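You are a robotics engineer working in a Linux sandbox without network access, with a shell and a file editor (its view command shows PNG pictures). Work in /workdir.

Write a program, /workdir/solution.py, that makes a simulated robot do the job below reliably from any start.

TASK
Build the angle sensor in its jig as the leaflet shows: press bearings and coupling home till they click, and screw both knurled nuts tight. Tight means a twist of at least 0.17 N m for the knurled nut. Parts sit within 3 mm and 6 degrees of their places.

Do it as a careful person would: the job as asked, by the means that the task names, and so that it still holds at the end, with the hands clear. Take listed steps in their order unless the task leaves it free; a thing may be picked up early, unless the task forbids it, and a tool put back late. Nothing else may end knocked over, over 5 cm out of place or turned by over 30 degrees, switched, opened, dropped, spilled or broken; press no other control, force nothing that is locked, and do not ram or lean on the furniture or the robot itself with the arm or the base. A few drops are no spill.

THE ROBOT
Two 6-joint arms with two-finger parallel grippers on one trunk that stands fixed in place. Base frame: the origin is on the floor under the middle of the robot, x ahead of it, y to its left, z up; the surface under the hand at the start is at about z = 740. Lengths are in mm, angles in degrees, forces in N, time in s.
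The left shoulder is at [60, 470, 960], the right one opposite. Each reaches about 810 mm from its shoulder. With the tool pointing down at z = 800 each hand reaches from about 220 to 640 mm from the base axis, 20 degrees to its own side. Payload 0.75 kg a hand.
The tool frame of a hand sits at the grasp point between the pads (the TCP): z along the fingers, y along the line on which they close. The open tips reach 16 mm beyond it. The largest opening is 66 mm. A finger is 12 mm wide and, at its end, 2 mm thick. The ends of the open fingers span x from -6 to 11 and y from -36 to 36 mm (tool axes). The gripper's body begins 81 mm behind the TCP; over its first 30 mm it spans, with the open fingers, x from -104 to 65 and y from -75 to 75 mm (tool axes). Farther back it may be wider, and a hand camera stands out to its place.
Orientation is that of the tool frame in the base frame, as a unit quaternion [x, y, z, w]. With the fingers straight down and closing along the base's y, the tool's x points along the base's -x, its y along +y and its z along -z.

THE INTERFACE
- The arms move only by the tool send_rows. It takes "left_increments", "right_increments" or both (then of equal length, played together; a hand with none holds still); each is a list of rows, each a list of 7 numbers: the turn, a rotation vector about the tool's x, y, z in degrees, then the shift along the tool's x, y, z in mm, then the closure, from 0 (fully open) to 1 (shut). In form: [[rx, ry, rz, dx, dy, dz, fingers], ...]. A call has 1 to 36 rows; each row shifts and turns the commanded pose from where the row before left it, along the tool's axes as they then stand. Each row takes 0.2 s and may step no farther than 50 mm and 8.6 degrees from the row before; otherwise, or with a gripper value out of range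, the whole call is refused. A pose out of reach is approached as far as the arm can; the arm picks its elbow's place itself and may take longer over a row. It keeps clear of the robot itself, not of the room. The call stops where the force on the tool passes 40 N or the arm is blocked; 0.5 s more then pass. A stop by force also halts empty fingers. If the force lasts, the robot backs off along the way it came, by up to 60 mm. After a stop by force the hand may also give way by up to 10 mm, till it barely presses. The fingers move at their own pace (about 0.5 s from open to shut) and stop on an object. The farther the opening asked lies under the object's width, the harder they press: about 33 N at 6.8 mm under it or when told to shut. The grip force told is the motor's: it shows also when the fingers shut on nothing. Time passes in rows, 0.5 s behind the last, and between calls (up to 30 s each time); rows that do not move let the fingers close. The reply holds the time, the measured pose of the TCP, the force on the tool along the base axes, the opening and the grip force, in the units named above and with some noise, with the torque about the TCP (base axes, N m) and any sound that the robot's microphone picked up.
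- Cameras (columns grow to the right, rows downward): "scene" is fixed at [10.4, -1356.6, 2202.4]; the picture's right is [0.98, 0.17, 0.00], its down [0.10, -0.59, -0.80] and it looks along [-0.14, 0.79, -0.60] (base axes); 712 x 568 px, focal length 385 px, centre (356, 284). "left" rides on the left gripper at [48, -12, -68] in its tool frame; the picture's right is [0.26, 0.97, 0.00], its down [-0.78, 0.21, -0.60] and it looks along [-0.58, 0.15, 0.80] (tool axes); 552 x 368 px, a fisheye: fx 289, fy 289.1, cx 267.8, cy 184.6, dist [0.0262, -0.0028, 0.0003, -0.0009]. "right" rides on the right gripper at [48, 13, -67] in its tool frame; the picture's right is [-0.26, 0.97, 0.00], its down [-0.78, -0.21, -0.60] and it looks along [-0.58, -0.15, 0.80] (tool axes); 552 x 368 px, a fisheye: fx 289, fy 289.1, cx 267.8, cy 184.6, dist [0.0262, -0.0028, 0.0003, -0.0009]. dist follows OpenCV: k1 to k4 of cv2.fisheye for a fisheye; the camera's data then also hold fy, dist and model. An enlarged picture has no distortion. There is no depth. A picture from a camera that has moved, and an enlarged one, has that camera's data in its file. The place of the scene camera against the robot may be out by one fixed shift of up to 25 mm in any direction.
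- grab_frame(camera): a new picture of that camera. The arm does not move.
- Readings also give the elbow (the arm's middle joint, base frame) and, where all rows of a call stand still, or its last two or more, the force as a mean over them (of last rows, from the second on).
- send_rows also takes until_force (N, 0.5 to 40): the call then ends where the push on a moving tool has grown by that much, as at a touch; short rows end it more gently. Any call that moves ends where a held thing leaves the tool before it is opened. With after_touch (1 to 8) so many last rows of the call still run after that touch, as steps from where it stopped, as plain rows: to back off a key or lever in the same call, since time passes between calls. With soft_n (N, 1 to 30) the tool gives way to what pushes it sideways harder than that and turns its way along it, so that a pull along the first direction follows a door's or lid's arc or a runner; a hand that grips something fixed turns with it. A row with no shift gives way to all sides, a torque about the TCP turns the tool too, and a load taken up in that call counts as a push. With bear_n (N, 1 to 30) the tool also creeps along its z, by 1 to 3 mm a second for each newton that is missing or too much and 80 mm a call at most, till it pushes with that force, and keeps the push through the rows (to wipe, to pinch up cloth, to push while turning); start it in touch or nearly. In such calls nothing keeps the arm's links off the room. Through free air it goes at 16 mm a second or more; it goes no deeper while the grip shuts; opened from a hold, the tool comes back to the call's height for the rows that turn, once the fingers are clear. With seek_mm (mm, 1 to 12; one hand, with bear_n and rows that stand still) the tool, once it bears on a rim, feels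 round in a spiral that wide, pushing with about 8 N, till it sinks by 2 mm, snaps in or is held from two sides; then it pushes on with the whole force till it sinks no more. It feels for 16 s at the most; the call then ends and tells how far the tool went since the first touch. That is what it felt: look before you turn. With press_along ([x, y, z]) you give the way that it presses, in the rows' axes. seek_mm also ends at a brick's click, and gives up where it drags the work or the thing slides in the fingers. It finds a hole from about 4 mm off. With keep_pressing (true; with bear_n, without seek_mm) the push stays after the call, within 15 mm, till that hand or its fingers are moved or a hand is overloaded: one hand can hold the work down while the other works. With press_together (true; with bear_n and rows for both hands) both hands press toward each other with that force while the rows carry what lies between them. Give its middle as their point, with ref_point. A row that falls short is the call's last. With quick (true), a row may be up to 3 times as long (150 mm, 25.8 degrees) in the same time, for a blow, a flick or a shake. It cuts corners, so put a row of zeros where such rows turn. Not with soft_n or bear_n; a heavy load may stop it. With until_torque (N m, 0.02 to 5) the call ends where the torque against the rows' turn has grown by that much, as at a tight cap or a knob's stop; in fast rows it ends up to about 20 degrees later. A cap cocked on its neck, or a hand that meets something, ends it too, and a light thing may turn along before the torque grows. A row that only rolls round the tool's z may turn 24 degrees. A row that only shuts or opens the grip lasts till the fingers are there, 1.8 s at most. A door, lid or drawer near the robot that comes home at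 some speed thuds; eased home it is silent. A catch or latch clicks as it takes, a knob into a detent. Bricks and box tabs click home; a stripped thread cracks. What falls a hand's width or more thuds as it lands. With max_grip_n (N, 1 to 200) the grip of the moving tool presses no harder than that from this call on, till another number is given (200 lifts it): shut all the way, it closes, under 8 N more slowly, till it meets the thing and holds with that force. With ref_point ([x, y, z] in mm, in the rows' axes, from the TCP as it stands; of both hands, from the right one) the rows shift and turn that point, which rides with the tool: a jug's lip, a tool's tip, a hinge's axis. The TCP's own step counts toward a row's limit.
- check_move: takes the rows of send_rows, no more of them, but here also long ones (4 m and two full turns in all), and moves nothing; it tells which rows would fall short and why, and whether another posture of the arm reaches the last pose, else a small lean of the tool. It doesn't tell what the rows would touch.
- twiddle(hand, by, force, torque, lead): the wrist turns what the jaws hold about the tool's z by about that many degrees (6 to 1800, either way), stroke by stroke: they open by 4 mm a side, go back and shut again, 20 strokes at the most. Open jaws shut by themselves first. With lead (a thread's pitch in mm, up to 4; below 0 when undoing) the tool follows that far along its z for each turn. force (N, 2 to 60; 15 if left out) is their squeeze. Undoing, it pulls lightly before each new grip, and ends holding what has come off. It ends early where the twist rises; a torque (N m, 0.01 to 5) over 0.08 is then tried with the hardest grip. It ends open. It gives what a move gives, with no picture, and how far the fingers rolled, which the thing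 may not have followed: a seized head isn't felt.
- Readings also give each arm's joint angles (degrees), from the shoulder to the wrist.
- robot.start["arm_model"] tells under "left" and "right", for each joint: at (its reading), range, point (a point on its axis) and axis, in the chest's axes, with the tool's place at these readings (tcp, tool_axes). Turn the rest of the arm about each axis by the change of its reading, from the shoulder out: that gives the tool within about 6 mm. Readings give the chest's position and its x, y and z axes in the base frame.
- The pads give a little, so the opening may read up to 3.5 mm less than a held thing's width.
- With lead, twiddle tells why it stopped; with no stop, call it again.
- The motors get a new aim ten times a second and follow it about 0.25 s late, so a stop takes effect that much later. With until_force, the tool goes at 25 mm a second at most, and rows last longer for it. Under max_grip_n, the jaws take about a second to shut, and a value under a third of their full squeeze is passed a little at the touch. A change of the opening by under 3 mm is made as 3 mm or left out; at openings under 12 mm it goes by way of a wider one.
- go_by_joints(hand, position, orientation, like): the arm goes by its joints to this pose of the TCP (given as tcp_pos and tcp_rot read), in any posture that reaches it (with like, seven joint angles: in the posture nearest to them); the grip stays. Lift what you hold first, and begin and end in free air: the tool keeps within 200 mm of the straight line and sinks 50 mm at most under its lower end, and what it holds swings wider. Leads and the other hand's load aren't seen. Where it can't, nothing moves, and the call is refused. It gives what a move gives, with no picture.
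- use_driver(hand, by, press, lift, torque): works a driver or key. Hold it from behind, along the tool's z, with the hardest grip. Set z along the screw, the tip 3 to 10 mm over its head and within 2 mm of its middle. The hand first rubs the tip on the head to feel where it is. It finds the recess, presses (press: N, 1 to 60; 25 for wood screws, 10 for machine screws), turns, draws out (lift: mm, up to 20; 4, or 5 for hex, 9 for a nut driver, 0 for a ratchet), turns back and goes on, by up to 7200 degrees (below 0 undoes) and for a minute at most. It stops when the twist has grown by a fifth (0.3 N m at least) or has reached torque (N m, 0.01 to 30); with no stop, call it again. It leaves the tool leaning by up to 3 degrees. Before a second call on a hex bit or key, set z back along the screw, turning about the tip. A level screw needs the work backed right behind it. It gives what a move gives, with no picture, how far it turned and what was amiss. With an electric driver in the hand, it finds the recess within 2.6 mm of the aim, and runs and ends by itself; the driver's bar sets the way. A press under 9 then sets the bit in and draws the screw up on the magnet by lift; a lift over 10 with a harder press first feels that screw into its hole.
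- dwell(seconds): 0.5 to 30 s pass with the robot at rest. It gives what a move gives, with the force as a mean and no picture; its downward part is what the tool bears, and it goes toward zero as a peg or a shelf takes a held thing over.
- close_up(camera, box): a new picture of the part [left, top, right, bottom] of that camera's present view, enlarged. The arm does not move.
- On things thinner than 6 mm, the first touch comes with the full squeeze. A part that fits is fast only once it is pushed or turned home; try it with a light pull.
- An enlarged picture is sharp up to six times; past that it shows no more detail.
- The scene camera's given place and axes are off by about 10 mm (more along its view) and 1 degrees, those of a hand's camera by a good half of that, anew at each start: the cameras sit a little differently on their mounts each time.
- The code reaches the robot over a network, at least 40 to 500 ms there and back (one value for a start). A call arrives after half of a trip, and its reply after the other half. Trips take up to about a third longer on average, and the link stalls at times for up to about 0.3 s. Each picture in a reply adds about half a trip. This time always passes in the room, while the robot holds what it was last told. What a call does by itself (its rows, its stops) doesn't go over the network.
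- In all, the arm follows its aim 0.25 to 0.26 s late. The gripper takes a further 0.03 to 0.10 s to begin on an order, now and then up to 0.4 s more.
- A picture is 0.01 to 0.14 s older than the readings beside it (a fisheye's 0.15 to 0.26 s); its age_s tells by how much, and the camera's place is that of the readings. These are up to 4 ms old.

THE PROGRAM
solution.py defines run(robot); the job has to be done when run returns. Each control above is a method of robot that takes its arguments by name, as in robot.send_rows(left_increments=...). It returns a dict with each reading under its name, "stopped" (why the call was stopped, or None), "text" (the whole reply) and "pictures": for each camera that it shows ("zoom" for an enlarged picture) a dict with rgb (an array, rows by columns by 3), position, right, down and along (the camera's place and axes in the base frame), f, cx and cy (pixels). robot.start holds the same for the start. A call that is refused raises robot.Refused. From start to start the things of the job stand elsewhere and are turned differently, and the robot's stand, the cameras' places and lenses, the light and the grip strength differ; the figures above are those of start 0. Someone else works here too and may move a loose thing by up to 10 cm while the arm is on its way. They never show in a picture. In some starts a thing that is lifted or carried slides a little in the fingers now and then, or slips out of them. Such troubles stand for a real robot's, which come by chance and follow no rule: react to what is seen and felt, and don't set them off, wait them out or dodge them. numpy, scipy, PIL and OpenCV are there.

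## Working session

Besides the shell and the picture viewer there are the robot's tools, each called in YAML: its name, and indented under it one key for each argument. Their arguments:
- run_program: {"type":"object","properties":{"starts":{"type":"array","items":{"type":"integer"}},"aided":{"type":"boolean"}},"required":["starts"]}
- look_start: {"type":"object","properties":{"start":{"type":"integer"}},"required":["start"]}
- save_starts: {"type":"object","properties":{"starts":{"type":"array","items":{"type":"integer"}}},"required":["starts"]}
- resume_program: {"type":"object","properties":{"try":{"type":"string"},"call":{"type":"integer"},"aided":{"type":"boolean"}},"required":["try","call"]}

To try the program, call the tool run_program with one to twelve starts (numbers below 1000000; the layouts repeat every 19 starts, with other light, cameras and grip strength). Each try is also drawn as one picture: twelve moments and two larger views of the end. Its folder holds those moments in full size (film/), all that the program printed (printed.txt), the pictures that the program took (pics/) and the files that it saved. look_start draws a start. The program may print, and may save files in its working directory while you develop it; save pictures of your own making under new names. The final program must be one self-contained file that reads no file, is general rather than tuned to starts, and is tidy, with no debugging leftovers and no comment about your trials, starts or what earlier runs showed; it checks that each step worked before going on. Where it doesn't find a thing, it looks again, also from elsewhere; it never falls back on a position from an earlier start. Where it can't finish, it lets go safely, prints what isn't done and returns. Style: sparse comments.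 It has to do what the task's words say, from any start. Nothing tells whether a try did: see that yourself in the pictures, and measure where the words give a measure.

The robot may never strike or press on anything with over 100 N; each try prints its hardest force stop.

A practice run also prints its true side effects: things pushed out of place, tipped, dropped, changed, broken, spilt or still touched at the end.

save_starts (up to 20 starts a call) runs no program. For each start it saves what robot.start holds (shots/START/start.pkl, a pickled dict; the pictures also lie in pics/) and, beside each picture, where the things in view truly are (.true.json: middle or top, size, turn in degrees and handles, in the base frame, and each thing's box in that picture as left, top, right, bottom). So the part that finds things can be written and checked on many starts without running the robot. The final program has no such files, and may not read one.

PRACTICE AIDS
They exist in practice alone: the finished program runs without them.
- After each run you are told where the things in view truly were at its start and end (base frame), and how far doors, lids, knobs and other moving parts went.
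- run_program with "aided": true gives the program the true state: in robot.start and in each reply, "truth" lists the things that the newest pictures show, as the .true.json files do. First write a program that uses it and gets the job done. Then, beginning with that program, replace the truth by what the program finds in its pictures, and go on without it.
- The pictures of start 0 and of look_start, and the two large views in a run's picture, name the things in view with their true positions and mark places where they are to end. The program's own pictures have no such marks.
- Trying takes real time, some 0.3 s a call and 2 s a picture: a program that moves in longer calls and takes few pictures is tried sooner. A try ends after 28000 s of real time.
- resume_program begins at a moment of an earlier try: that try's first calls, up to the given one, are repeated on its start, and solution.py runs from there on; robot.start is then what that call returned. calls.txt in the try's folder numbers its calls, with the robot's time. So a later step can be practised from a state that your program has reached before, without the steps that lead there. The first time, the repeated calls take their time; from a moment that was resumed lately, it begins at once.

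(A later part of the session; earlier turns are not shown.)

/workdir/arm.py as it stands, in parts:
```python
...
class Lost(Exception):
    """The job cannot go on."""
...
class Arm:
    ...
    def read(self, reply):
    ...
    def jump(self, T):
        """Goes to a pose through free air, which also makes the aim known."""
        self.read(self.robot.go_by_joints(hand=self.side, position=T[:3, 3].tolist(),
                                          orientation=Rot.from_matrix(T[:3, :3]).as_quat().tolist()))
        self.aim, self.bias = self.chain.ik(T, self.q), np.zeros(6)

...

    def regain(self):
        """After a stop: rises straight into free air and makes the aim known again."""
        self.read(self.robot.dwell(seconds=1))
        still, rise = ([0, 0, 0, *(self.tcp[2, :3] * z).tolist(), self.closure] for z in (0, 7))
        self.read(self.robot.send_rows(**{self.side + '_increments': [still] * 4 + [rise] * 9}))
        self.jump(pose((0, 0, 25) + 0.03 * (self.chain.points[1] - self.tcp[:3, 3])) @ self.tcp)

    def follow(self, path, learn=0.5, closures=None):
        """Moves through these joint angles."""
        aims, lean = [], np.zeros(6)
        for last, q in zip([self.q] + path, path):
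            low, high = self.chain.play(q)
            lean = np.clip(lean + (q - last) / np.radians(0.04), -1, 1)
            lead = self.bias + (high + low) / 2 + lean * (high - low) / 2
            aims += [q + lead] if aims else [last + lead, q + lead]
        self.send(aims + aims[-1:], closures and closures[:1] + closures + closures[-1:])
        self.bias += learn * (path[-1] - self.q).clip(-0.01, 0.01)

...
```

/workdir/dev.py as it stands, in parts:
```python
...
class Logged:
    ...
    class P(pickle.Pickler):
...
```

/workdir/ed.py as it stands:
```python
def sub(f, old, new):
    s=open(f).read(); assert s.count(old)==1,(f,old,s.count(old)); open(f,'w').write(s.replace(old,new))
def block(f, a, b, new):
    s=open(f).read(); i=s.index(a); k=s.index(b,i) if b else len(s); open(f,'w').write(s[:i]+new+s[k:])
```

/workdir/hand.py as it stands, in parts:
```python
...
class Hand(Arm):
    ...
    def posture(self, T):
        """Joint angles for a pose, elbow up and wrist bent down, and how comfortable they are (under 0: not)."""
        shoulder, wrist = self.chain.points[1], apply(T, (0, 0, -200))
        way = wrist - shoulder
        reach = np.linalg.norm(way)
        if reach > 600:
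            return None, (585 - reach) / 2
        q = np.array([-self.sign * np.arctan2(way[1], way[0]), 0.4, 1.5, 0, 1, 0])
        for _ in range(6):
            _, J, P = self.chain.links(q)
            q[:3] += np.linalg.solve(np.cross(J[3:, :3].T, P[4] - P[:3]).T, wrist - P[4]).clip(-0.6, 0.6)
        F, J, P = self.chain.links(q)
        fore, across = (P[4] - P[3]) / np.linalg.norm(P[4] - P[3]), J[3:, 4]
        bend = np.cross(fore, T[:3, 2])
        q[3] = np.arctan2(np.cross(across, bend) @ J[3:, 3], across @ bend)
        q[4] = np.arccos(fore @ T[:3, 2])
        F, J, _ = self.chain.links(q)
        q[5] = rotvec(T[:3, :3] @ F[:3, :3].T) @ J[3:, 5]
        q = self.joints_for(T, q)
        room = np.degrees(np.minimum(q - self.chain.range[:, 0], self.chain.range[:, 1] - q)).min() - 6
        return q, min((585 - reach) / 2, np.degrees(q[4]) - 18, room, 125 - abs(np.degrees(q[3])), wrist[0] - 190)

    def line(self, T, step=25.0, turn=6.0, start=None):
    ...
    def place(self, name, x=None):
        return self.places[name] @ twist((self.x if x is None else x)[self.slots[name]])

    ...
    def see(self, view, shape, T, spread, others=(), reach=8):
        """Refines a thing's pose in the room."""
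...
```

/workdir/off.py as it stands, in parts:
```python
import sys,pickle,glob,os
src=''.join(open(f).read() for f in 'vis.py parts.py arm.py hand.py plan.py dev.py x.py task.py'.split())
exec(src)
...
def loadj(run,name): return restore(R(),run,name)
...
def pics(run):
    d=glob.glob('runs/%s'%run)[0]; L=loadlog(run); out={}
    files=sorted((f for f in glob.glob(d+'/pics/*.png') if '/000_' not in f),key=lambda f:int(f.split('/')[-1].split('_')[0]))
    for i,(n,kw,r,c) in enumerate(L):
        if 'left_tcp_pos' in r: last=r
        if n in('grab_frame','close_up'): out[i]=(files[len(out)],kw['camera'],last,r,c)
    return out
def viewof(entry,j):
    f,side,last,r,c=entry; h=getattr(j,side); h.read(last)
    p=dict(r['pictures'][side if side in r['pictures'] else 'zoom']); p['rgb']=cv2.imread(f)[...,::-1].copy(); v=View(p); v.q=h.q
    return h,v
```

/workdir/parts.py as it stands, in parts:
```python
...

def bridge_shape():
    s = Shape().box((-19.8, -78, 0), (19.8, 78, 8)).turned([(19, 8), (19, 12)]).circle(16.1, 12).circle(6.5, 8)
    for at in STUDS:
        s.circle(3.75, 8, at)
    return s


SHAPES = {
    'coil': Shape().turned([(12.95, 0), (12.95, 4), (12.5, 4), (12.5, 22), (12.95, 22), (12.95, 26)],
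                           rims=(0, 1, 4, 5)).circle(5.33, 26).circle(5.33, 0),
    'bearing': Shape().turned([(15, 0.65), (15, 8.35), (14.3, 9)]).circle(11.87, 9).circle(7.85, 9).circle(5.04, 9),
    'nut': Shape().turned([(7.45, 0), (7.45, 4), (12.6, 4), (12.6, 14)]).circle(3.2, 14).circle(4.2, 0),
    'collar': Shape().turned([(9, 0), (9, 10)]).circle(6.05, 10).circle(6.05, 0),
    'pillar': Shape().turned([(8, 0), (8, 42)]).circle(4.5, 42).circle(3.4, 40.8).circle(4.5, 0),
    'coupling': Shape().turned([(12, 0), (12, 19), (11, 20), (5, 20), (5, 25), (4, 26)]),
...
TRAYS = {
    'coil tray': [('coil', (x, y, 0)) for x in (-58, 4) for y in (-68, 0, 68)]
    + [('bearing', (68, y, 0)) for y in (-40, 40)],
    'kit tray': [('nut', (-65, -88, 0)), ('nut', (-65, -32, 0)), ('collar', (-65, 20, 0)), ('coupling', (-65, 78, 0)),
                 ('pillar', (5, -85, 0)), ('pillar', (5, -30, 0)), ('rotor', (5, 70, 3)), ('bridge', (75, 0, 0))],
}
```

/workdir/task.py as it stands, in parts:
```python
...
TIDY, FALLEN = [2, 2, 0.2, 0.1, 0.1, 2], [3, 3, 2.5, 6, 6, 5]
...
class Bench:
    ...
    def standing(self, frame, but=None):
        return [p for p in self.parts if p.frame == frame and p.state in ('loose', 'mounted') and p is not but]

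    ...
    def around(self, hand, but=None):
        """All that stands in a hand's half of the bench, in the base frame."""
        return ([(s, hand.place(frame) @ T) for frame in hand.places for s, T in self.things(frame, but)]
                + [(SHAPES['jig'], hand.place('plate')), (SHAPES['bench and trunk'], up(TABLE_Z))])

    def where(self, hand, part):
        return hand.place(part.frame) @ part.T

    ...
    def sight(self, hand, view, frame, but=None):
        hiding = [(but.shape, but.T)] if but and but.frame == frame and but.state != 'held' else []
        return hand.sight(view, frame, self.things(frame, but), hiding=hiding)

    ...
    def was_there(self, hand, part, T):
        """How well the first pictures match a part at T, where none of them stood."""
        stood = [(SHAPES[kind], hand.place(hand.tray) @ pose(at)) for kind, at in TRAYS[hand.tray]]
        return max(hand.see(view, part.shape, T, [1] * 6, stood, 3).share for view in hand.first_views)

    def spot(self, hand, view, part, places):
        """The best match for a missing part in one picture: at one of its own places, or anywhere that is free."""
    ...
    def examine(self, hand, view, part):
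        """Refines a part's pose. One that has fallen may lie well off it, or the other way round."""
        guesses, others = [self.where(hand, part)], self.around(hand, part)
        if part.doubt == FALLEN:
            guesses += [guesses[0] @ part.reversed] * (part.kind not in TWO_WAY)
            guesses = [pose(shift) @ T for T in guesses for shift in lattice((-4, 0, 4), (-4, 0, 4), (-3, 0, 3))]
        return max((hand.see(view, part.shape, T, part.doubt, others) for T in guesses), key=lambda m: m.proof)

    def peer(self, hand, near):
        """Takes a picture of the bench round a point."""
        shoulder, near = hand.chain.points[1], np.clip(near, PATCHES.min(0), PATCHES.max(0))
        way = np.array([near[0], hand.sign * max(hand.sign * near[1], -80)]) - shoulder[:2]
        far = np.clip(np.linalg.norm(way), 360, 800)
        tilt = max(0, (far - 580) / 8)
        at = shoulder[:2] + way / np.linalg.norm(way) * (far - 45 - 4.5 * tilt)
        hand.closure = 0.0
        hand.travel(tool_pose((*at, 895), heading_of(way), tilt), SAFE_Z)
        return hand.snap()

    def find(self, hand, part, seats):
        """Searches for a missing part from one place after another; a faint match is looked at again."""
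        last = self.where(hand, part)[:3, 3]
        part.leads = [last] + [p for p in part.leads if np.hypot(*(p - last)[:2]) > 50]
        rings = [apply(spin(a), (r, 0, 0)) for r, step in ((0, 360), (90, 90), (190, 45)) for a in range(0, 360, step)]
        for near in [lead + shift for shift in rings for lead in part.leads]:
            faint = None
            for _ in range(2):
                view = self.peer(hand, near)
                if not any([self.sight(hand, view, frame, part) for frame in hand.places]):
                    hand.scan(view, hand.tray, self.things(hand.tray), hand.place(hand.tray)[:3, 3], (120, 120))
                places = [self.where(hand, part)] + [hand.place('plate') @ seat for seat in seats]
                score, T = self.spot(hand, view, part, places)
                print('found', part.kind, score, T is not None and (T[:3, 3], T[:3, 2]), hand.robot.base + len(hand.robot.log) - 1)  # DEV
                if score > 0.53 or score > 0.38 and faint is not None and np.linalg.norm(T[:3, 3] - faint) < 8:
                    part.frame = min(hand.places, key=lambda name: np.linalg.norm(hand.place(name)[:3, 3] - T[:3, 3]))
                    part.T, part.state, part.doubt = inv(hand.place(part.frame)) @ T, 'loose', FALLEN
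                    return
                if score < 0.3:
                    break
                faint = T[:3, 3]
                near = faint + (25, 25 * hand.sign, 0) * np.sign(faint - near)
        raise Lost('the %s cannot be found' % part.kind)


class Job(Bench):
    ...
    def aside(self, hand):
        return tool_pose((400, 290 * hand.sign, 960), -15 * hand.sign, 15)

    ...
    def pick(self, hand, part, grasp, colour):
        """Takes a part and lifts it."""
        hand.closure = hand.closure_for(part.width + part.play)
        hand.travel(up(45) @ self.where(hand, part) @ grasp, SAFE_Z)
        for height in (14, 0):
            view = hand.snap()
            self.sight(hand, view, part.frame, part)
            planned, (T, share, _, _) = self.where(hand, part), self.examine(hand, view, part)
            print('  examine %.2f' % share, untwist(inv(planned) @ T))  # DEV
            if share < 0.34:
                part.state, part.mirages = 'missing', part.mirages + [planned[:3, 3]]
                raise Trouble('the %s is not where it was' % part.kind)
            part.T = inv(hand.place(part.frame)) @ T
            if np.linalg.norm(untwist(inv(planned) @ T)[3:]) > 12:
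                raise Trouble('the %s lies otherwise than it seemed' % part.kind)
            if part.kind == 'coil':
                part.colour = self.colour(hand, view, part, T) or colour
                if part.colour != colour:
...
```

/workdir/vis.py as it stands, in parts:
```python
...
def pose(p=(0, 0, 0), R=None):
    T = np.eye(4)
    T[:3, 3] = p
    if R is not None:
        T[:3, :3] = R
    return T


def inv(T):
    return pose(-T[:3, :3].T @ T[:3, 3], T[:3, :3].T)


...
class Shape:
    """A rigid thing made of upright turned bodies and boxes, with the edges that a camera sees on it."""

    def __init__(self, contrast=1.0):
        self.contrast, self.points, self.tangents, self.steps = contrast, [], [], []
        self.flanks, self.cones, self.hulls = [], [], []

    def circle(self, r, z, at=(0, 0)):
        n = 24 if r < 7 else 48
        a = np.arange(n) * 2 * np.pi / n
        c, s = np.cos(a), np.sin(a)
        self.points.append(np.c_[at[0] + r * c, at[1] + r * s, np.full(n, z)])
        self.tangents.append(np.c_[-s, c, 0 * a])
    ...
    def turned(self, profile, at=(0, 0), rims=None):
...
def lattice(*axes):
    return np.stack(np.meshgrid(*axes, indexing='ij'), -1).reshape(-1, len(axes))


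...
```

```bash
cd /workdir && python3 - <<'E'
from ed import *
# faint pillar
sub('parts.py',"'pillar': Shape().turned(","'pillar': Shape(0.3).turned(")
sub('vis.py','''with the edges that a camera sees on it."""
''','''with the edges that a camera sees on it.

    A pale thing has less contrast, so fainter edges count for it."""
''')
sub('task.py',"if share < 0.34:","if share < 0.2 + 0.14 * part.shape.contrast:")
# symmetric bearing
sub('parts.py',"""    'bearing': Shape().turned([(15, 0.65), (15, 8.35), (14.3, 9)]).circle(11.87, 9).circle(7.85, 9).circle(5.04, 9),
""","""    'bearing': bearing_shape(),
""")
sub('parts.py',"def bridge_shape():","""def bearing_shape():
    s = Shape().turned([(14.3, 0), (15, 0.65), (15, 8.35), (14.3, 9)])
    for r, z in lattice((11.87, 7.85, 5.04), (0, 9)):
        s.circle(r, z)
    return s


def bridge_shape():""")
# elbow
sub('hand.py',"""        return q, min((585 - reach) / 2, np.degrees(q[4]) - 18, room, 125 - abs(np.degrees(q[3])), wrist[0] - 190)
""","""        elbow, roll, bend = np.degrees(q[2:5])
        return q, min((585 - reach) / 2, 148 - elbow, 125 - abs(roll), bend - 18, room, wrist[0] - 190)
""")
block('arm.py',"    def regain(self):","    def follow(","""    def regain(self):
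        \"\"\"After a stop: rises into free air and makes the aim known again.\"\"\"
        self.read(self.robot.dwell(seconds=1))
        for inward in 0, 0.02, 0.04:
            way = ((430, 0.6 * self.chain.points[1, 1], 0) - self.tcp[:3, 3]) * [1, 1, 0]
            still, rise = ([0, 0, 0, *(k * (inward * way + (0, 0, 7)) @ self.tcp[:3, :3]).tolist(), self.closure]
                           for k in (0, 1))
            self.read(self.robot.send_rows(**{self.side + '_increments': [still] * 4 + [rise] * 9}))
            try:
                return self.jump(pose(0.05 * way + (0, 0, 25)) @ self.tcp)
            except self.robot.Refused:
                continue
        raise Lost('the %s arm is stuck' % self.side)

""")
# neighbours
sub('task.py',"""        stood = [(SHAPES[kind], hand.place(hand.tray) @ pose(at)) for kind, at in TRAYS[hand.tray]]
""","""        stood = [(SHAPES[kind], hand.place(hand.tray) @ pose(at)) for kind, at in TRAYS[hand.tray]]
        if T[2, 2] > 0.95 and any(s is part.shape and np.linalg.norm((B - T)[:3, 3]) < 15 for s, B in stood):
            return 0
""")
sub('task.py',"    def peer(self, hand, near):","""    def recount(self, hand, view):
        \"\"\"A falling part can push others aside.\"\"\"
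        for part in self.standing(hand.tray):
            if hand.see(view, part.shape, self.where(hand, part), TIDY, self.around(hand, part), 4).proof < -2:
                part.doubt = FALLEN
                T, share, _, _ = self.examine(hand, view, part)
                print('  recount', part.kind, share, T[:3, 3], self.where(hand, part)[:3, 3])  # DEV
                if share > 0.45:
                    part.T = inv(hand.place(part.frame)) @ T
                else:
                    part.state = 'missing'

    def peer(self, hand, near):""")
sub('task.py',"""                places = [self.where(hand, part)] + [""","""                self.recount(hand, view)
                places = [self.where(hand, part)] + [""")
E
cat > q9.py <<'E'
exec(open('off.py').read())
import io,contextlib,re
run=sys.argv[1]; P=pics(run); out=open('runs/%s/out.txt'%run).read().split('\n')
ck=None
for l in out:
    m=re.match(r'CHECKPOINT (t\d+)',l)
    if m: ck=m[1]; j=None
    if l.startswith('found'):
        call=int(l.split()[-1])
        if call-int(ck[1:])>7: continue
        j=loadj(run,ck); part=[p for p in j.parts if p.state=='missing' and p.kind==l.split()[1]][0]
        for p in j.parts: p.shape=SHAPES[p.kind]
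        h,v=viewof(P[call],j); h.load=None
        buf=io.StringIO()
        with contextlib.redirect_stdout(buf): [j.sight(h,v,f,part) for f in h.places]
        pr=[(p.kind,round(h.see(v,p.shape,j.where(h,p),TIDY,j.around(h,p),4).proof,1)) for p in j.standing(h.tray)]
        print(run,call,part.kind,[x for x in pr if x[1]<1]); j.recount(h,v)
E
ls runs | grep '048_\|046_' | xargs -P 8 -n 1 python3 q9.py 2>&1 | cut -c1-200; nproc
```

```text
046_start58 486 nut []
046_start60 181 coil []
046_start55 48 bearing [('coil', 0.0)]
046_start45 74 coil []
046_start45 497 bearing []
046_start62 424 bridge [('nut', 0.0), ('nut', 0.0)]
046_start62 427 bridge [('nut', 0.0), ('nut', 0.0), ('coupling', 0.0)]
046_start62 476 bearing []
046_start62 673 nut [('coupling', 0.0)]
Traceback (most recent call last):
  File "/workdir/q9.py", line 3, in <module>
    run=sys.argv[1]; P=pics(run); out=open('runs/%s/out.txt'%run).read().split('\n')
                       ~~~~^^^^^
  File "<string>", line 15, in pics
IndexError: list index out of range
046_start63 125 coil [('coil', 0.0)]
046_start63 128 coil []
046_start63 417 bridge [('nut', 0.0), ('nut', 0.0)]
046_start63 420 bridge [('nut', 0.0), ('nut', 0.0)]
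046_start63 437 bearing []
048_start3 47 bearing [('coil', 0.0)]
048_start3 50 bearing []
048_start0 79 coil []
048_start0 82 coil [('coil', 0.0)]
048_start0 99 coil []
048_start0 102 coil [('coil', 0.0), ('coil', 0.0)]
048_start0 159 coil [('coil', 0.0), ('bearing', np.float64(0.1))]
048_start0 162 coil [('coil', 0.0), ('coil', 0.0), ('coil', 0.0), ('coil', 0.0)]
Traceback (most recent call last):
  File "/workdir/q9.py", line 12, in <module>
    for p in j.parts: p.shape=SHAPES[p.kind]
                              ~~~~~~^^^^^^^^
KeyError: 'gone'
048_start8 332 pillar []
048_start8 335 pillar [('nut', 0.0), ('nut', 0.0), ('pillar', 0.0)]
048_start7 153 coil [('coil', 0.0)]
048_start7 156 coil [('bearing', 0.0)]
048_start7 209 coil []
048_start7 212 coil []
Traceback (most recent call last):
  File "/workdir/q9.py", line 12, in <module>
    for p in j.parts: p.shape=SHAPES[p.kind]
                              ~~~~~~^^^^^^^^
KeyError: 'gone'
048_start2 76 coil []
048_start2 93 coil []
048_start2 96 coil []
048_start2 232 coil [('coil', 0.0)]
048_start2 235 coil []
048_start2 282 coil []
048_start2 285 coil []
048_start2 337 rotor []
048_start2 340 rotor [('nut', 0.0), ('nut', 0.0), ('collar', 0.0), ('coupling', 0.0)]
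048_start10 46 bearing [('coil', 0.0), ('coil', 0.0), ('coil', 0.0)]
048_start10 134 coil []
048_start10 237 coil [('bearing', 0.0)]
048_start10 317 rotor [('nut', 0.0), ('nut', 0.0)]
048_start10 320 rotor [('nut', 0.0), ('nut', 0.0), ('collar', 0.0), ('coupling', 0.0), ('pillar', 0.0), ('pillar', 0.0)]
048_start10 371 collar []
048_start10 374 collar [('nut', 0.0), ('nut', 0.0), ('coupling', 0.0), ('pillar', 0.0), ('pillar', 0.0)]
048_start10 437 pillar []
048_start10 440 pillar [('nut', 0.0), ('nut', 0.0), ('coupling', 0.0), ('pillar', 0.0)]
048_start10 647 nut []
048_start10 650 nut []
048_start10 735 coupling []
048_start4 184 coil []
048_start4 258 coil []
048_start4 261 coil []
048_start4 280 coil []
048_start4 283 coil []
048_start4 365 collar []
048_start4 368 collar []
048_start4 445 pillar []
048_start4 448 pillar []
048_start4 570 nut [('coupling', 0.0)]
048_start4 573 nut []
048_start4 638 nut []
048_start4 661 nut []
048_start4 668 nut []
048_start6 249 coil []
048_start6 293 rotor [('nut', 0.0)]
048_start6 339 collar []
048_start6 342 collar []
048_start6 468 bridge [('nut', 0.0), ('nut', 0.0)]
048_start6 471 bridge [('nut', 0.0), ('nut', 0.0)]
048_start6 590 nut [('nut', np.float64(-3.5)), ('coupling', 0.0)]
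  recount nut 0.6393473764967776 [ 533.09 -293.98  750.01] [ 525.01 -299.62  748.3 ]
048_start6 641 nut [('nut', np.float64(-4.5))]
  recount nut 0.6534353231223734 [ 529.34 -293.83  753.78] [ 524.85 -299.62  748.64]
048_start6 698 nut [('coupling', 0.0)]
048_start6 715 nut [('coupling', 0.0)]
048_start6 756 coupling []
048_start6 794 coupling []
048_start6 797 coupling []
048_start9 82 coil []
048_start9 230 coil [('bearing', 0.0)]
048_start9 233 coil [('bearing', 0.0)]
048_start9 281 coil []
048_start9 325 rotor []
048_start9 328 rotor [('nut', 0.0), ('pillar', 0.0)]
048_start9 463 pillar []
048_start9 466 pillar []
048_start9 609 nut []
048_start9 612 nut [('nut', 0.0)]
048_start9 680 nut [('coupling', np.float64(-0.6))]
048_start9 683 nut [('coupling', 0.0)]
048_start9 745 coupling []
048_start9 748 coupling []
048_start9 765 coupling []
048_start5 36 bearing [('coil', 0.0)]
048_start5 118 coil [('coil', 0.0)]
048_start5 121 coil [('bearing', 0.0)]
048_start5 199 coil []
048_start5 277 coil []
048_start5 325 rotor [('nut', 0.0), ('nut', 0.0)]
048_start5 328 rotor [('nut', 0.0), ('nut', 0.0), ('collar', 0.0), ('coupling', 0.0), ('pillar', 0.0), ('pillar', 0.0)]
048_start5 380 collar []
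048_start5 383 collar [('nut', 0.0)]
048_start5 489 pillar [('coupling', np.float64(-7.3))]
  recount coupling 0.5722890933092035 [ 456.16 -179.92  746.51] [ 460.73 -184.16  744.85]
048_start5 492 pillar [('coupling', np.float64(-9.6))]
  recount coupling 0.6142863490113244 [ 457.14 -180.56  746.19] [ 461.85 -185.27  744.84]
048_start5 565 bridge [('nut', 0.0), ('nut', 0.0), ('coupling', np.float64(-5.4))]
  recount coupling 0.5079680407653376 [ 458.52 -185.61  747.61] [ 462.69 -187.2   743.84]
048_start5 619 bearing []
048_start5 685 nut [('coupling', 0.0)]
048_start5 769 nut [('coupling', np.float64(-5.0))]
  recount coupling 0.5170722940875953 [ 456.64 -182.76  744.13] [ 462.22 -187.11  742.97]
048_start5 798 coupling []
048_start11 48 bearing [('coil', 0.0), ('coil', 0.0)]
048_start11 51 bearing [('coil', 0.0), ('coil', 0.0), ('coil', 0.0), ('coil', 0.0)]
048_start11 188 coil []
048_start11 237 coil []
048_start11 316 rotor []
048_start11 339 rotor []
048_start11 346 rotor [('nut', np.float64(-8.5)), ('nut', np.float64(-13.6)), ('collar', np.float64(-10.1)), ('coupling', np.float64(-20.6)), ('pillar', np.float64(-10.6)), ('pillar', np.float64(-8.8)
  recount nut 0.6143133809128496 [ 545.1  -360.37  750.34] [ 547.05 -351.7   747.14]
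  recount nut 0.4045894014710959 [ 554.96 -304.69  753.46] [ 558.27 -296.83  747.1 ]
  recount collar 0.3717707508166273 [ 565.75 -255.27  747.49] [ 568.69 -245.89  747.07]
  recount coupling 0.1266450302304579 [ 573.87 -180.14  769.42] [ 580.31 -189.06  747.02]
  recount pillar 0.5609790604046506 [ 613.05 -373.61  749.8 ] [ 616.24 -362.78  747.32]
  recount pillar 0.5426868378370484 [ 623.73 -319.89  750.97] [ 627.25 -308.9   747.28]
048_start11 349 rotor [('nut', np.float64(-9.7)), ('nut', np.float64(-14.1)), ('collar', np.float64(-9.6)), ('coupling', np.float64(-19.0)), ('pillar', np.float64(-10.7)), ('pillar', np.float64(-5.4))
  recount nut 0.6192493423663884 [ 545.01 -360.86  750.57] [ 547.03 -351.83  747.17]
  recount nut 0.6399523412975799 [ 556.86 -307.56  750.06] [ 558.26 -296.97  747.13]
  recount collar 0.38064254313805046 [ 565.48 -255.91  747.27] [ 568.7  -246.02  747.1 ]
  recount coupling 0.09790807502302837 [ 580.37 -185.66  774.21] [ 580.33 -189.2   747.06]
  recount pillar 0.5941077725277635 [ 612.32 -373.3   751.52] [ 616.21 -362.93  747.34]
  recount pillar 0.4588698944404142 [ 622.95 -319.54  749.29] [ 627.24 -309.05  747.3 ]
048_start11 360 rotor [('nut', np.float64(-5.5)), ('nut', np.float64(-14.0)), ('collar', np.float64(-10.2)), ('coupling', np.float64(-19.6)), ('pillar', np.float64(-10.3)), ('pillar', np.float64(-9.9)
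  recount nut 0.62478448665116 [ 545.7  -361.76  749.07] [ 547.17 -352.01  747.21]
  recount nut 0.5778514143411297 [ 557.49 -307.35  749.82] [ 558.43 -297.15  747.17]
  recount collar 0.35958847042971054 [ 565.29 -254.93  749.72] [ 568.87 -246.21  747.13]
  recount coupling 0.13306857101425543 [ 581.38 -194.32  744.26] [ 580.53 -189.4   747.08]
  recount pillar 0.5582766885323344 [ 612.42 -373.    751.42] [ 616.35 -363.14  747.39]
  recount pillar 0.44322244343003486 [ 622.77 -318.6   751.33] [ 627.4  -309.26  747.35]
048_start11 376 rotor [('nut', 0.0), ('nut', np.float64(-4.4)), ('collar', np.float64(-10.8)), ('coupling', np.float64(-18.9)), ('pillar', np.float64(-10.9)), ('pillar', np.float64(-9.6))]
  recount nut 0.48965174547432483 [ 557.06 -306.6   751.55] [ 558.44 -297.19  747.21]
  recount collar 0.32570219743260037 [ 565.83 -256.33  747.58] [ 568.9  -246.25  747.18]
  recount coupling 0.1450743521544038 [ 583.05 -194.03  743.46] [ 580.57 -189.44  747.15]
  recount pillar 0.5096077938029294 [ 613.15 -373.29  751.31] [ 616.35 -363.19  747.42]
  recount pillar 0.388719643586514 [ 622.56 -316.47  752.26] [ 627.41 -309.31  747.39]
048_start11 412 collar [('nut', np.float64(-11.6)), ('nut', np.float64(-13.4)), ('coupling', np.float64(-13.9)), ('pillar', np.float64(-0.7)), ('pillar', np.float64(-2.7))]
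  recount nut 0.6155395424345794 [ 544.93 -361.8   750.81] [ 547.87 -351.81  747.11]
  recount nut 0.14746616484706934 [ 558.36 -304.15  761.36] [ 559.05 -296.94  747.06]
  recount coupling 0.22150058042856896 [ 588.52 -196.22  770.98] [ 581.   -189.15  746.98]
  recount pillar 0.1876233333195939 [ 633.38 -308.7   750.96] [ 628.04 -308.95  747.32]
048_start11 458 pillar [('nut', np.float64(-8.8)), ('nut', np.float64(-12.5)), ('coupling', np.float64(-5.9)), ('pillar', np.float64(-5.2))]
  recount nut 0.13834799856667568 [ 547.24 -358.59  764.23] [ 548.31 -352.05  747.11]
  recount nut 0.6541151000988628 [ 559.98 -307.01  743.29] [ 559.57 -297.19  747.1 ]
  recount coupling 0.5768948784702718 [ 585.22 -196.17  742.43] [ 581.68 -189.44  747.08]
  recount pillar 0.19901718129833382 [ 625.47 -307.96  749.47] [ 628.54 -309.3   747.4 ]
048_start11 461 pillar [('nut', np.float64(-10.8)), ('nut', np.float64(-12.3)), ('coupling', np.float64(-6.2)), ('pillar', np.float64(-5.3))]
  recount nut 0.1306299184944069 [ 548.39 -358.52  761.48] [ 548.27 -352.02  747.05]
  recount nut 0.3429277573099567 [ 561.41 -307.29  757.69] [ 559.52 -297.16  747.03]
  recount coupling 0.5729934475294731 [ 585.08 -197.22  742.9 ] [ 581.62 -189.4   747.  ]
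  recount pillar 0.1951838689739544 [ 632.53 -316.88  743.74] [ 628.5  -309.26  747.31]
048_start11 514 pillar []
048_start11 517 pillar []
048_start11 546 pillar []
048_start11 606 bridge [('nut', 0.0), ('nut', 0.0)]
048_start11 609 bridge [('nut', 0.0)]
048_start11 679 bearing []
048_start11 740 nut [('coupling', 0.0)]
048_start11 787 nut [('coupling', 0.0)]
048_start11 790 nut [('coupling', np.float64(-7.6))]
  recount coupling 0.5773184024541825 [ 588.04 -197.44  749.52] [ 583.9  -204.01  746.85]
Traceback (most recent call last):
  File "/workdir/q9.py", line 12, in <module>
    for p in j.parts: p.shape=SHAPES[p.kind]
                              ~~~~~~^^^^^^^^
KeyError: 'gone'
2
```

```bash
cd /workdir && awk '/MOUNT rotor/{p=1} /MOUNT pillar/{if(p&&n++>0)exit} p' runs/048_start11/out.txt | cut -c1-250 | grep -v 'option\|lower' | head -90
```

```text
== MOUNT rotor None 497.0 295
plan rotor 12.18 [ 647.4  -211.64  749.82] [ 0.38  0.52 -0.77]
  sight kit tray share 0.73 odd 1.1 [ 0.61  0.71 -0.25 -0.06 -0.04  0.18] [0.39 0.27 0.46 0.17 0.15 0.18]
  examine 0.56 [0.04 0.07 0.   0.   0.01 0.  ]
  sight kit tray share 0.70 odd 0.3 [ 0.03 -0.04  0.22  0.    0.05  0.02] [0.33 0.24 0.32 0.14 0.11 0.15]
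  examine 0.61 [-0.23 -0.06  0.01  0.01 -0.   -0.  ]
  down t 515.3 miss [ 0.15 -0.38  0.29  0.26  0.04  0.13] F [ 5.7  2.3 -2.3] gap 24.2 0.0  []
  shut t 516.7 miss [-0.04 -0.58  0.29  0.27  0.01  0.18] F [4.49 1.85 0.87] gap 9.0 32.6  []
  load share 0.65 [ 1.19  2.62  0.08  2.71 -1.28  0.  ] proof 73.0 73.0
  seat merit 8.70
SABOTAGE rotor 3 [ 642.6  -216.29  916.26]
Once more, since sabotage
TROUBLE [('rotor', 'missing')] 524.6 [ 626.35 -171.69  915.31] 0.0 [('sensor rotor', [699.0, -207.0, 763.0], 111, -75.0)]
CHECKPOINT t313 call 313
  sight kit tray share 0.70 odd 2.3 [-0.56  0.45  0.03  0.09  0.02  0.17] [0.12 0.09 0.16 0.09 0.08 0.06]
  sight plate share 0.59 odd 1.0 [ 0.35  0.76  0.46  0.07  0.11 -0.29] [0.16 0.48 0.39 0.15 0.16 0.19]
found rotor 0.6568770235239589 (array([ 670.32, -209.25,  774.61]), array([ 0.93,  0.1 , -0.35])) 316
plan rotor -135.65 [ 670.32 -209.25  774.61] [-0.62  0.68  0.39]
turn over 5 [[-0.77 -0.04 -0.63]
 [ 0.63  0.1  -0.77]]
  sight kit tray share 0.68 odd 0.9 [-0.4  -0.22  0.35 -0.03  0.07  0.01] [0.24 0.25 0.3  0.12 0.14 0.15]
  examine 0.63 [-0.83 -0.02 -1.16  0.1   0.27 -0.01]
  sight kit tray share 0.63 odd 0.7 [ 0.01 -0.12  0.23 -0.03  0.01  0.  ] [0.22 0.24 0.24 0.12 0.13 0.16]
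  examine 0.61 [ 2.5  -3.71 -1.07 -3.03 -3.91  0.37]
  down t 582.0 miss [ 4.54  0.53 15.59  0.74 -1.19 -0.08] F [ 2.  -5.1 25.4] gap 24.8 3.8  []
  shut t 583.4 miss [ 3.2   2.45 17.78  1.2  -1.02 -0.63] F [ 9.36 -0.98 16.68] gap 0.0 25.2  []
Once more, since the fingers missed the rotor
TROUBLE [('rotor', 'missing')] 585.8 [ 691.43 -195.59  787.31] 24.8 [('sensor rotor', [682.0, -190.0, 763.0], 109, -34.0)]
CHECKPOINT t336 call 336
  sight kit tray share 0.68 odd 6.7 [-0.67  0.1   0.05  0.02 -0.19  0.05] [0.09 0.08 0.13 0.08 0.08 0.05]
  sight plate share 0.57 odd 3.3 [ 0.54 -0.19  0.31  0.01  0.04  0.05] [0.22 0.43 0.35 0.14 0.15 0.18]
found rotor 0.7035616505303616 (array([ 652.03, -169.78,  777.01]), array([ 0.89,  0.08, -0.45])) 339
plan rotor -125.22 [ 652.03 -169.78  777.01] [-0.5   0.66  0.56]
turn over 2 [[-0.85  0.49 -0.17]
 [ 0.44  0.52 -0.73]]
  sight kit tray share 0.63 odd 0.9 [ 0.25  0.06 -0.17  0.05  0.04  0.18] [0.5  0.11 0.58 0.18 0.17 0.1 ]
  examine 0.16 [-8.2  -5.68  2.4  -0.06  0.53  0.02]
Once more, since the rotor is not where it was
TROUBLE [('rotor', 'missing')] 628.3 [ 657.29 -143.23  791.68] 22.5 [('sensor rotor', [683.0, -155.0, 758.0], 103, 81.0)]
CHECKPOINT t343 call 343
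  sight kit tray share 0.11 odd 6.7 [-0.07 -0.5   1.07 -0.23 -0.14  0.11] [0.22 0.35 0.29 0.13 0.11 0.13]
  sight plate share 0.59 odd 0.7 [ 0.23  0.13  0.48  0.13 -0.07 -0.02] [0.14 0.4  0.33 0.14 0.17 0.14]
found rotor 0.49973251737196683 (array([ 645.22, -166.91,  742.7 ]), array([0.2 , 0.46, 0.87])) 346
  sight kit tray share 0.11 odd 12.3 [-0.03 -0.58  1.55 -0.1  -0.26 -0.  ] [0.22 0.29 0.25 0.11 0.1  0.1 ]
  sight plate share 0.61 odd 0.6 [-0.27  0.12  0.19  0.06 -0.    0.03] [0.16 0.38 0.32 0.13 0.16 0.13]
found rotor 0.48922462550360707 (array([ 645.31, -166.91,  742.84]), array([0.2 , 0.46, 0.87])) 349
plan rotor -1.18 [ 645.31 -166.91  742.84] [ 0.5   0.01 -0.87]
turn over 0 [[ 0.71  0.56  0.42]
 [ 0.53 -0.04 -0.84]]
  sight kit tray share 0.30 odd 33.8 [ 3.75 -0.86  0.49  0.3  -0.15 -0.17] [0.19 0.29 0.18 0.13 0.13 0.11]
  examine 0.57 [-0.29 -0.28  0.68  0.32 -0.36  0.05]
  sight kit tray share 0.22 odd 24.0 [ 2.11 -1.42  1.96 -0.1  -0.25 -0.28] [0.24 0.33 0.31 0.14 0.15 0.12]
  examine 0.15 [-6.5   0.77  0.6  -1.08 -2.1  -0.14]
Once more, since the rotor is not where it was
TROUBLE [('rotor', 'missing')] 711.8 [ 639.15 -153.27  779.82] 23.9 [('sensor rotor', [646.0, -158.0, 772.0], 31, 155.0)]
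CHECKPOINT t356 call 356
  sight kit tray share 0.16 odd 8.0 [ 0.37 -0.65  1.24 -0.04 -0.2  -0.06] [0.25 0.28 0.26 0.11 0.1  0.13]
  sight plate share 0.61 odd 1.2 [-0.57  0.24  0.61  0.14  0.04  0.1 ] [0.13 0.34 0.29 0.12 0.15 0.11]
found rotor 0.554471488592722 (array([ 665.77, -157.04,  742.23]), array([-0.47,  0.18,  0.87])) 360
plan rotor 12.01 [ 665.77 -157.04  742.23] [ 0.41  0.57 -0.71]
  sight kit tray share 0.01 odd 0.0 [ 0.04 -0.01 -0.02  0.   -0.01  0.  ] [0.66 0.54 0.61 0.2  0.19 0.18]
  examine 0.61 [ 0.32  0.52  1.04 -0.38 -0.06 -0.05]
  sight kit tray share 0.06 odd 5.7 [-0.19 -1.05 -0.82  0.04 -0.02  0.05] [0.39 0.35 0.5  0.2  0.18 0.18]
  examine 0.66 [ 0.11  0.47 -0.1   0.35  0.04  0.05]
  down t 768.1 miss [ 0.62 -0.76 -0.84 -0.3  -0.11  0.18] F [-0.5 -0.6 -2.9] gap 24.2 0.1  []
  shut t 769.5 miss [ 0.26  0.1  -0.32 -0.07 -0.25  0.37] F [ 3.6   1.5  -0.75] gap 0.0 24.5  []
Once more, since the fingers missed the rotor
TROUBLE [('rotor', 'missing')] 772.0 [ 631.99 -154.51  802.6 ] 23.9 [('sensor rotor', [655.0, -144.0, 772.0], 30, 166.0)]
CHECKPOINT t373 call 373
  sight kit tray share 0.19 odd 13.6 [ 1.71 -0.    0.91  0.14 -0.39 -0.11] [0.31 0.41 0.32 0.13 0.1  0.13]
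  sight plate share 0.63 odd 0.4 [-0.12  0.07 -0.21  0.    0.07 -0.02] [0.11 0.31 0.26 0.12 0.13 0.1 ]
found rotor 0.5986739108699217 (array([ 664.14, -157.24,  742.84]), array([-0.21,  0.46,  0.86])) 376
plan rotor 11.06 [ 664.14 -157.24  742.84] [ 0.66  0.14 -0.74]
  sight kit tray share 0.09 odd 2.1 [ 0.64 -0.07  0.68 -0.07 -0.16  0.02] [0.63 0.55 0.58 0.17 0.15 0.19]
  examine 0.60 [ 0.19  1.36  0.3  -0.29 -0.45 -0.03]
  sight kit tray share 0.19 odd 2.7 [ 0.56 -0.01  0.83 -0.08 -0.16  0.01] [0.59 0.51 0.45 0.16 0.15 0.19]
  examine 0.62 [-0.07 -0.85 -0.47 -0.08  0.02 -0.01]
  down t 820.4 miss [ 0.5  -0.53  0.7  -0.05 -0.06 -0.17] F [-1.  -0.6 -2.6] gap 23.9 0.1  []
  shut t 821.8 miss [ 0.37 -0.01  0.9  -0.04  0.1  -0.04] F [-0.44 -0.39 -0.08] gap 9.0 32.8  []
  load share 0.65 [ 0.63  0.52  0.29  0.43 -0.74  0.  ] proof 71.5 71.5
  seat merit 8.68
  load share 0.62 [-0.08  0.16  0.04  0.08  0.05 -0.  ] proof 66.6 66.6
  sight plate share 0.64 odd 2.1 [-0.24 -0.86 -0.18 -0.02  0.01  0.07] [0.14 0.18 0.16 0.11 0.1  0.11]
  load share 0.58 [ 0.03  0.18  0.15 -0.06 -0.02  0.02] proof 59.5 59.5
  sight plate share 0.64 odd 2.0 [ 0.1   0.07  0.03  0.14 -0.04  0.11] [0.08 0.11 0.09 0.07 0.08 0.07]
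  hover [-0.28 -0.07 13.5 ] 838.8
  sight plate share 0.63 odd 1.0 [-0.38 -0.29 -0.01 -0.06  0.04 -0.06] [0.13 0.16 0.14 0.08 0.08 0.11]
INSPECT rotor 0.69 [-0.17 -0.3   0.09  0.03 -0.02 -0.  ] [([540.0, 0.0, 797.0], 0)]
CHECKPOINT s8 call 405
== MOUNT collar None 847.0 405
```

```bash
cd /workdir && grep -n 'Once more\|SABOTAGE\|LOST\|== MOUNT\|found\|TROUBLE\|ALL DONE\|turn over\|Error\|Lost' runs/048_start0/out.txt | cut -c1-260 | tail -42; tail -22 runs/048_start0/out.txt | cut -c1-200
```

```text
563:Once more, since the plate does not look as it should
564:TROUBLE [('collar', 'held')] 1317.8 [536.43  -1.72 855.67] 16.5 [('brass collar', [539.0, 1.0, 841.0], 0, -131.0)]
575:Once more, since the plate does not look as it should
576:TROUBLE [('collar', 'held')] 1328.2 [536.3   -4.59 853.23] 16.5 [('brass collar', [539.0, -2.0, 838.0], 1, -131.0)]
587:Once more, since the plate does not look as it should
588:TROUBLE [('collar', 'held')] 1338.6 [538.27  -3.41 855.75] 16.5 [('brass collar', [541.0, 0.0, 840.0], 1, -131.0)]
595:Once more, since the rotor is out of its bearing
598:== MOUNT rotor None 1359.3 683
605:found rotor 0.47231111434355755 (array([540.61,  -0.88, 767.94]), array([ 0.43, -0.03,  0.9 ])) 686
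612:found rotor 0.5287550190077822 (array([541.51,  -0.3 , 766.3 ]), array([ 0.44, -0.04,  0.9 ])) 689
658:== MOUNT pillar None 1515.8 752
669:SABOTAGE pillar 5 [ 585.71 -266.93  895.12]
670:Once more, since sabotage
671:TROUBLE [('pillar', 'missing')] 1538.3 [ 589.75 -215.15  895.47] 0.0 [('white pillar', [584.0, -297.0, 767.0], 0, -62.0), ('white pillar', [602.0, -373.0, 767.0], 0, -68.0)]
677:found pillar 0.5067847717460614 (array([ 587.69, -295.79,  743.24]), array([-0.01,  0.  ,  1.  ])) 770
682:found pillar 0.42899227073228874 (array([ 586.95, -295.44,  743.33]), array([ 0.  , -0.01,  1.  ])) 773
698:Once more, since the plate does not look as it should
699:TROUBLE [('pillar', 'held')] 1586.8 [538.41  59.99 883.99] 14.6 [('white pillar', [542.0, 64.0, 861.0], 0, 4.0), ('white pillar', [602.0, -373.0, 767.0], 0, -68.0)]
722:Once more, since the plate does not look as it should
723:TROUBLE [('pillar', 'held')] 1613.4 [538.38  60.78 827.65] 14.6 [('white pillar', [541.0, 64.0, 805.0], 1, 4.0), ('white pillar', [602.0, -373.0, 767.0], 0, -68.0)]
744:Once more, since the plate does not look as it should
745:TROUBLE [('pillar', 'held')] 1642.2 [537.94  61.44 824.84] 14.6 [('white pillar', [541.0, 65.0, 803.0], 1, 5.0), ('white pillar', [602.0, -373.0, 767.0], 0, -68.0)]
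768:Once more, since the plate does not look as it should
769:TROUBLE [('pillar', 'held')] 1677.7 [538.19  60.81 825.08] 14.3 [('white pillar', [541.0, 64.0, 803.0], 2, 7.0), ('white pillar', [602.0, -373.0, 767.0], 0, -68.0)]
793:Once more, since the plate does not look as it should
794:TROUBLE [('pillar', 'held')] 1715.1 [538.54  61.13 826.39] 14.0 [('white pillar', [541.0, 64.0, 805.0], 2, 14.0), ('white pillar', [602.0, -373.0, 767.0], 0, -68.0)]
818:Once more, since the plate does not look as it should
819:TROUBLE [('pillar', 'held')] 1745.0 [538.28  62.15 823.64] 14.0 [('white pillar', [541.0, 65.0, 802.0], 1, 15.0), ('white pillar', [602.0, -373.0, 767.0], 0, -68.0)]
844:Once more, since the plate does not look as it should
845:TROUBLE [('pillar', 'held')] 1780.5 [537.69  62.08 819.28] 14.0 [('white pillar', [541.0, 65.0, 797.0], 0, 16.0), ('white pillar', [602.0, -373.0, 767.0], 0, -68.0)]
876:Once more, since the plate does not look as it should
877:TROUBLE [('pillar', 'held')] 1833.0 [537.77  62.   819.11] 13.8 [('white pillar', [541.0, 65.0, 797.0], 1, 17.0), ('white pillar', [602.0, -373.0, 767.0], 0, -68.0)]
900:Once more, since the plate does not look as it should
901:TROUBLE [('pillar', 'held')] 1862.3 [537.51  62.32 815.71] 13.8 [('white pillar', [541.0, 65.0, 794.0], 0, 12.0), ('white pillar', [602.0, -373.0, 767.0], 0, -68.0)]
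904:Once more, since stopped in row 7 (right hand): the arm was blocked; the commanded pose is now the measured one
905:TROUBLE [('pillar', 'held')] 1871.1 [491.02  58.27 845.21] 14.3 [('white pillar', [497.0, 64.0, 823.0], 14, 17.0), ('white pillar', [602.0, -373.0, 767.0], 0, -68.0)]
914:Once more, since the plate does not look as it should
915:TROUBLE [('pillar', 'held')] 1879.3 [537.21  62.05 879.27] 13.8 [('white pillar', [545.0, 68.0, 856.0], 13, 6.0), ('white pillar', [602.0, -373.0, 767.0], 0, -68.0)]
917:LOST pillar it went wrong too often
918:TROUBLE [('pillar', 'held')] 1880.4 [537.08  62.07 878.96] 13.8 [('white pillar', [546.0, 68.0, 856.0], 13, 6.0), ('white pillar', [602.0, -373.0, 767.0], 0, -68.0)]
938:    raise Lost('there is no room to put down the %s' % part.kind)
939:<run_path>.Lost: there is no room to put down the pillar
TROUBLE [('pillar', 'held')] 1880.4 [537.08  62.07 878.96] 13.8 [('white pillar', [546.0, 68.0, 856.0], 13, 6.0), ('white pillar', [602.0, -373.0, 767.0], 0, -68.0)]
CHECKPOINT t1043 call 1043
Traceback (most recent call last):
  File "solution.py", line 876, in run
    try: main(R)
         ~~~~^^^
  File "solution.py", line 1700, in run
    j.persist(j.busy, j.withdraw)
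    ~~~~~~~~~^^^^^^^^^^^^^^^^^^^^
  File "solution.py", line 1451, in persist
    return action(hand, *args)
  File "solution.py", line 1642, in withdraw
    self.unload(hand)
    ~~~~~~~~~~~^^^^^^
  File "solution.py", line 1636, in unload
    self.put_down(hand, part)
    ~~~~~~~~~~~~~^^^^^^^^^^^^
  File "solution.py", line 1296, in put_down
    rests = self.rests(hand, part)
  File "solution.py", line 1220, in rests
    raise Lost('there is no room to put down the %s' % part.kind)
<run_path>.Lost: there is no room to put down the pillar
```

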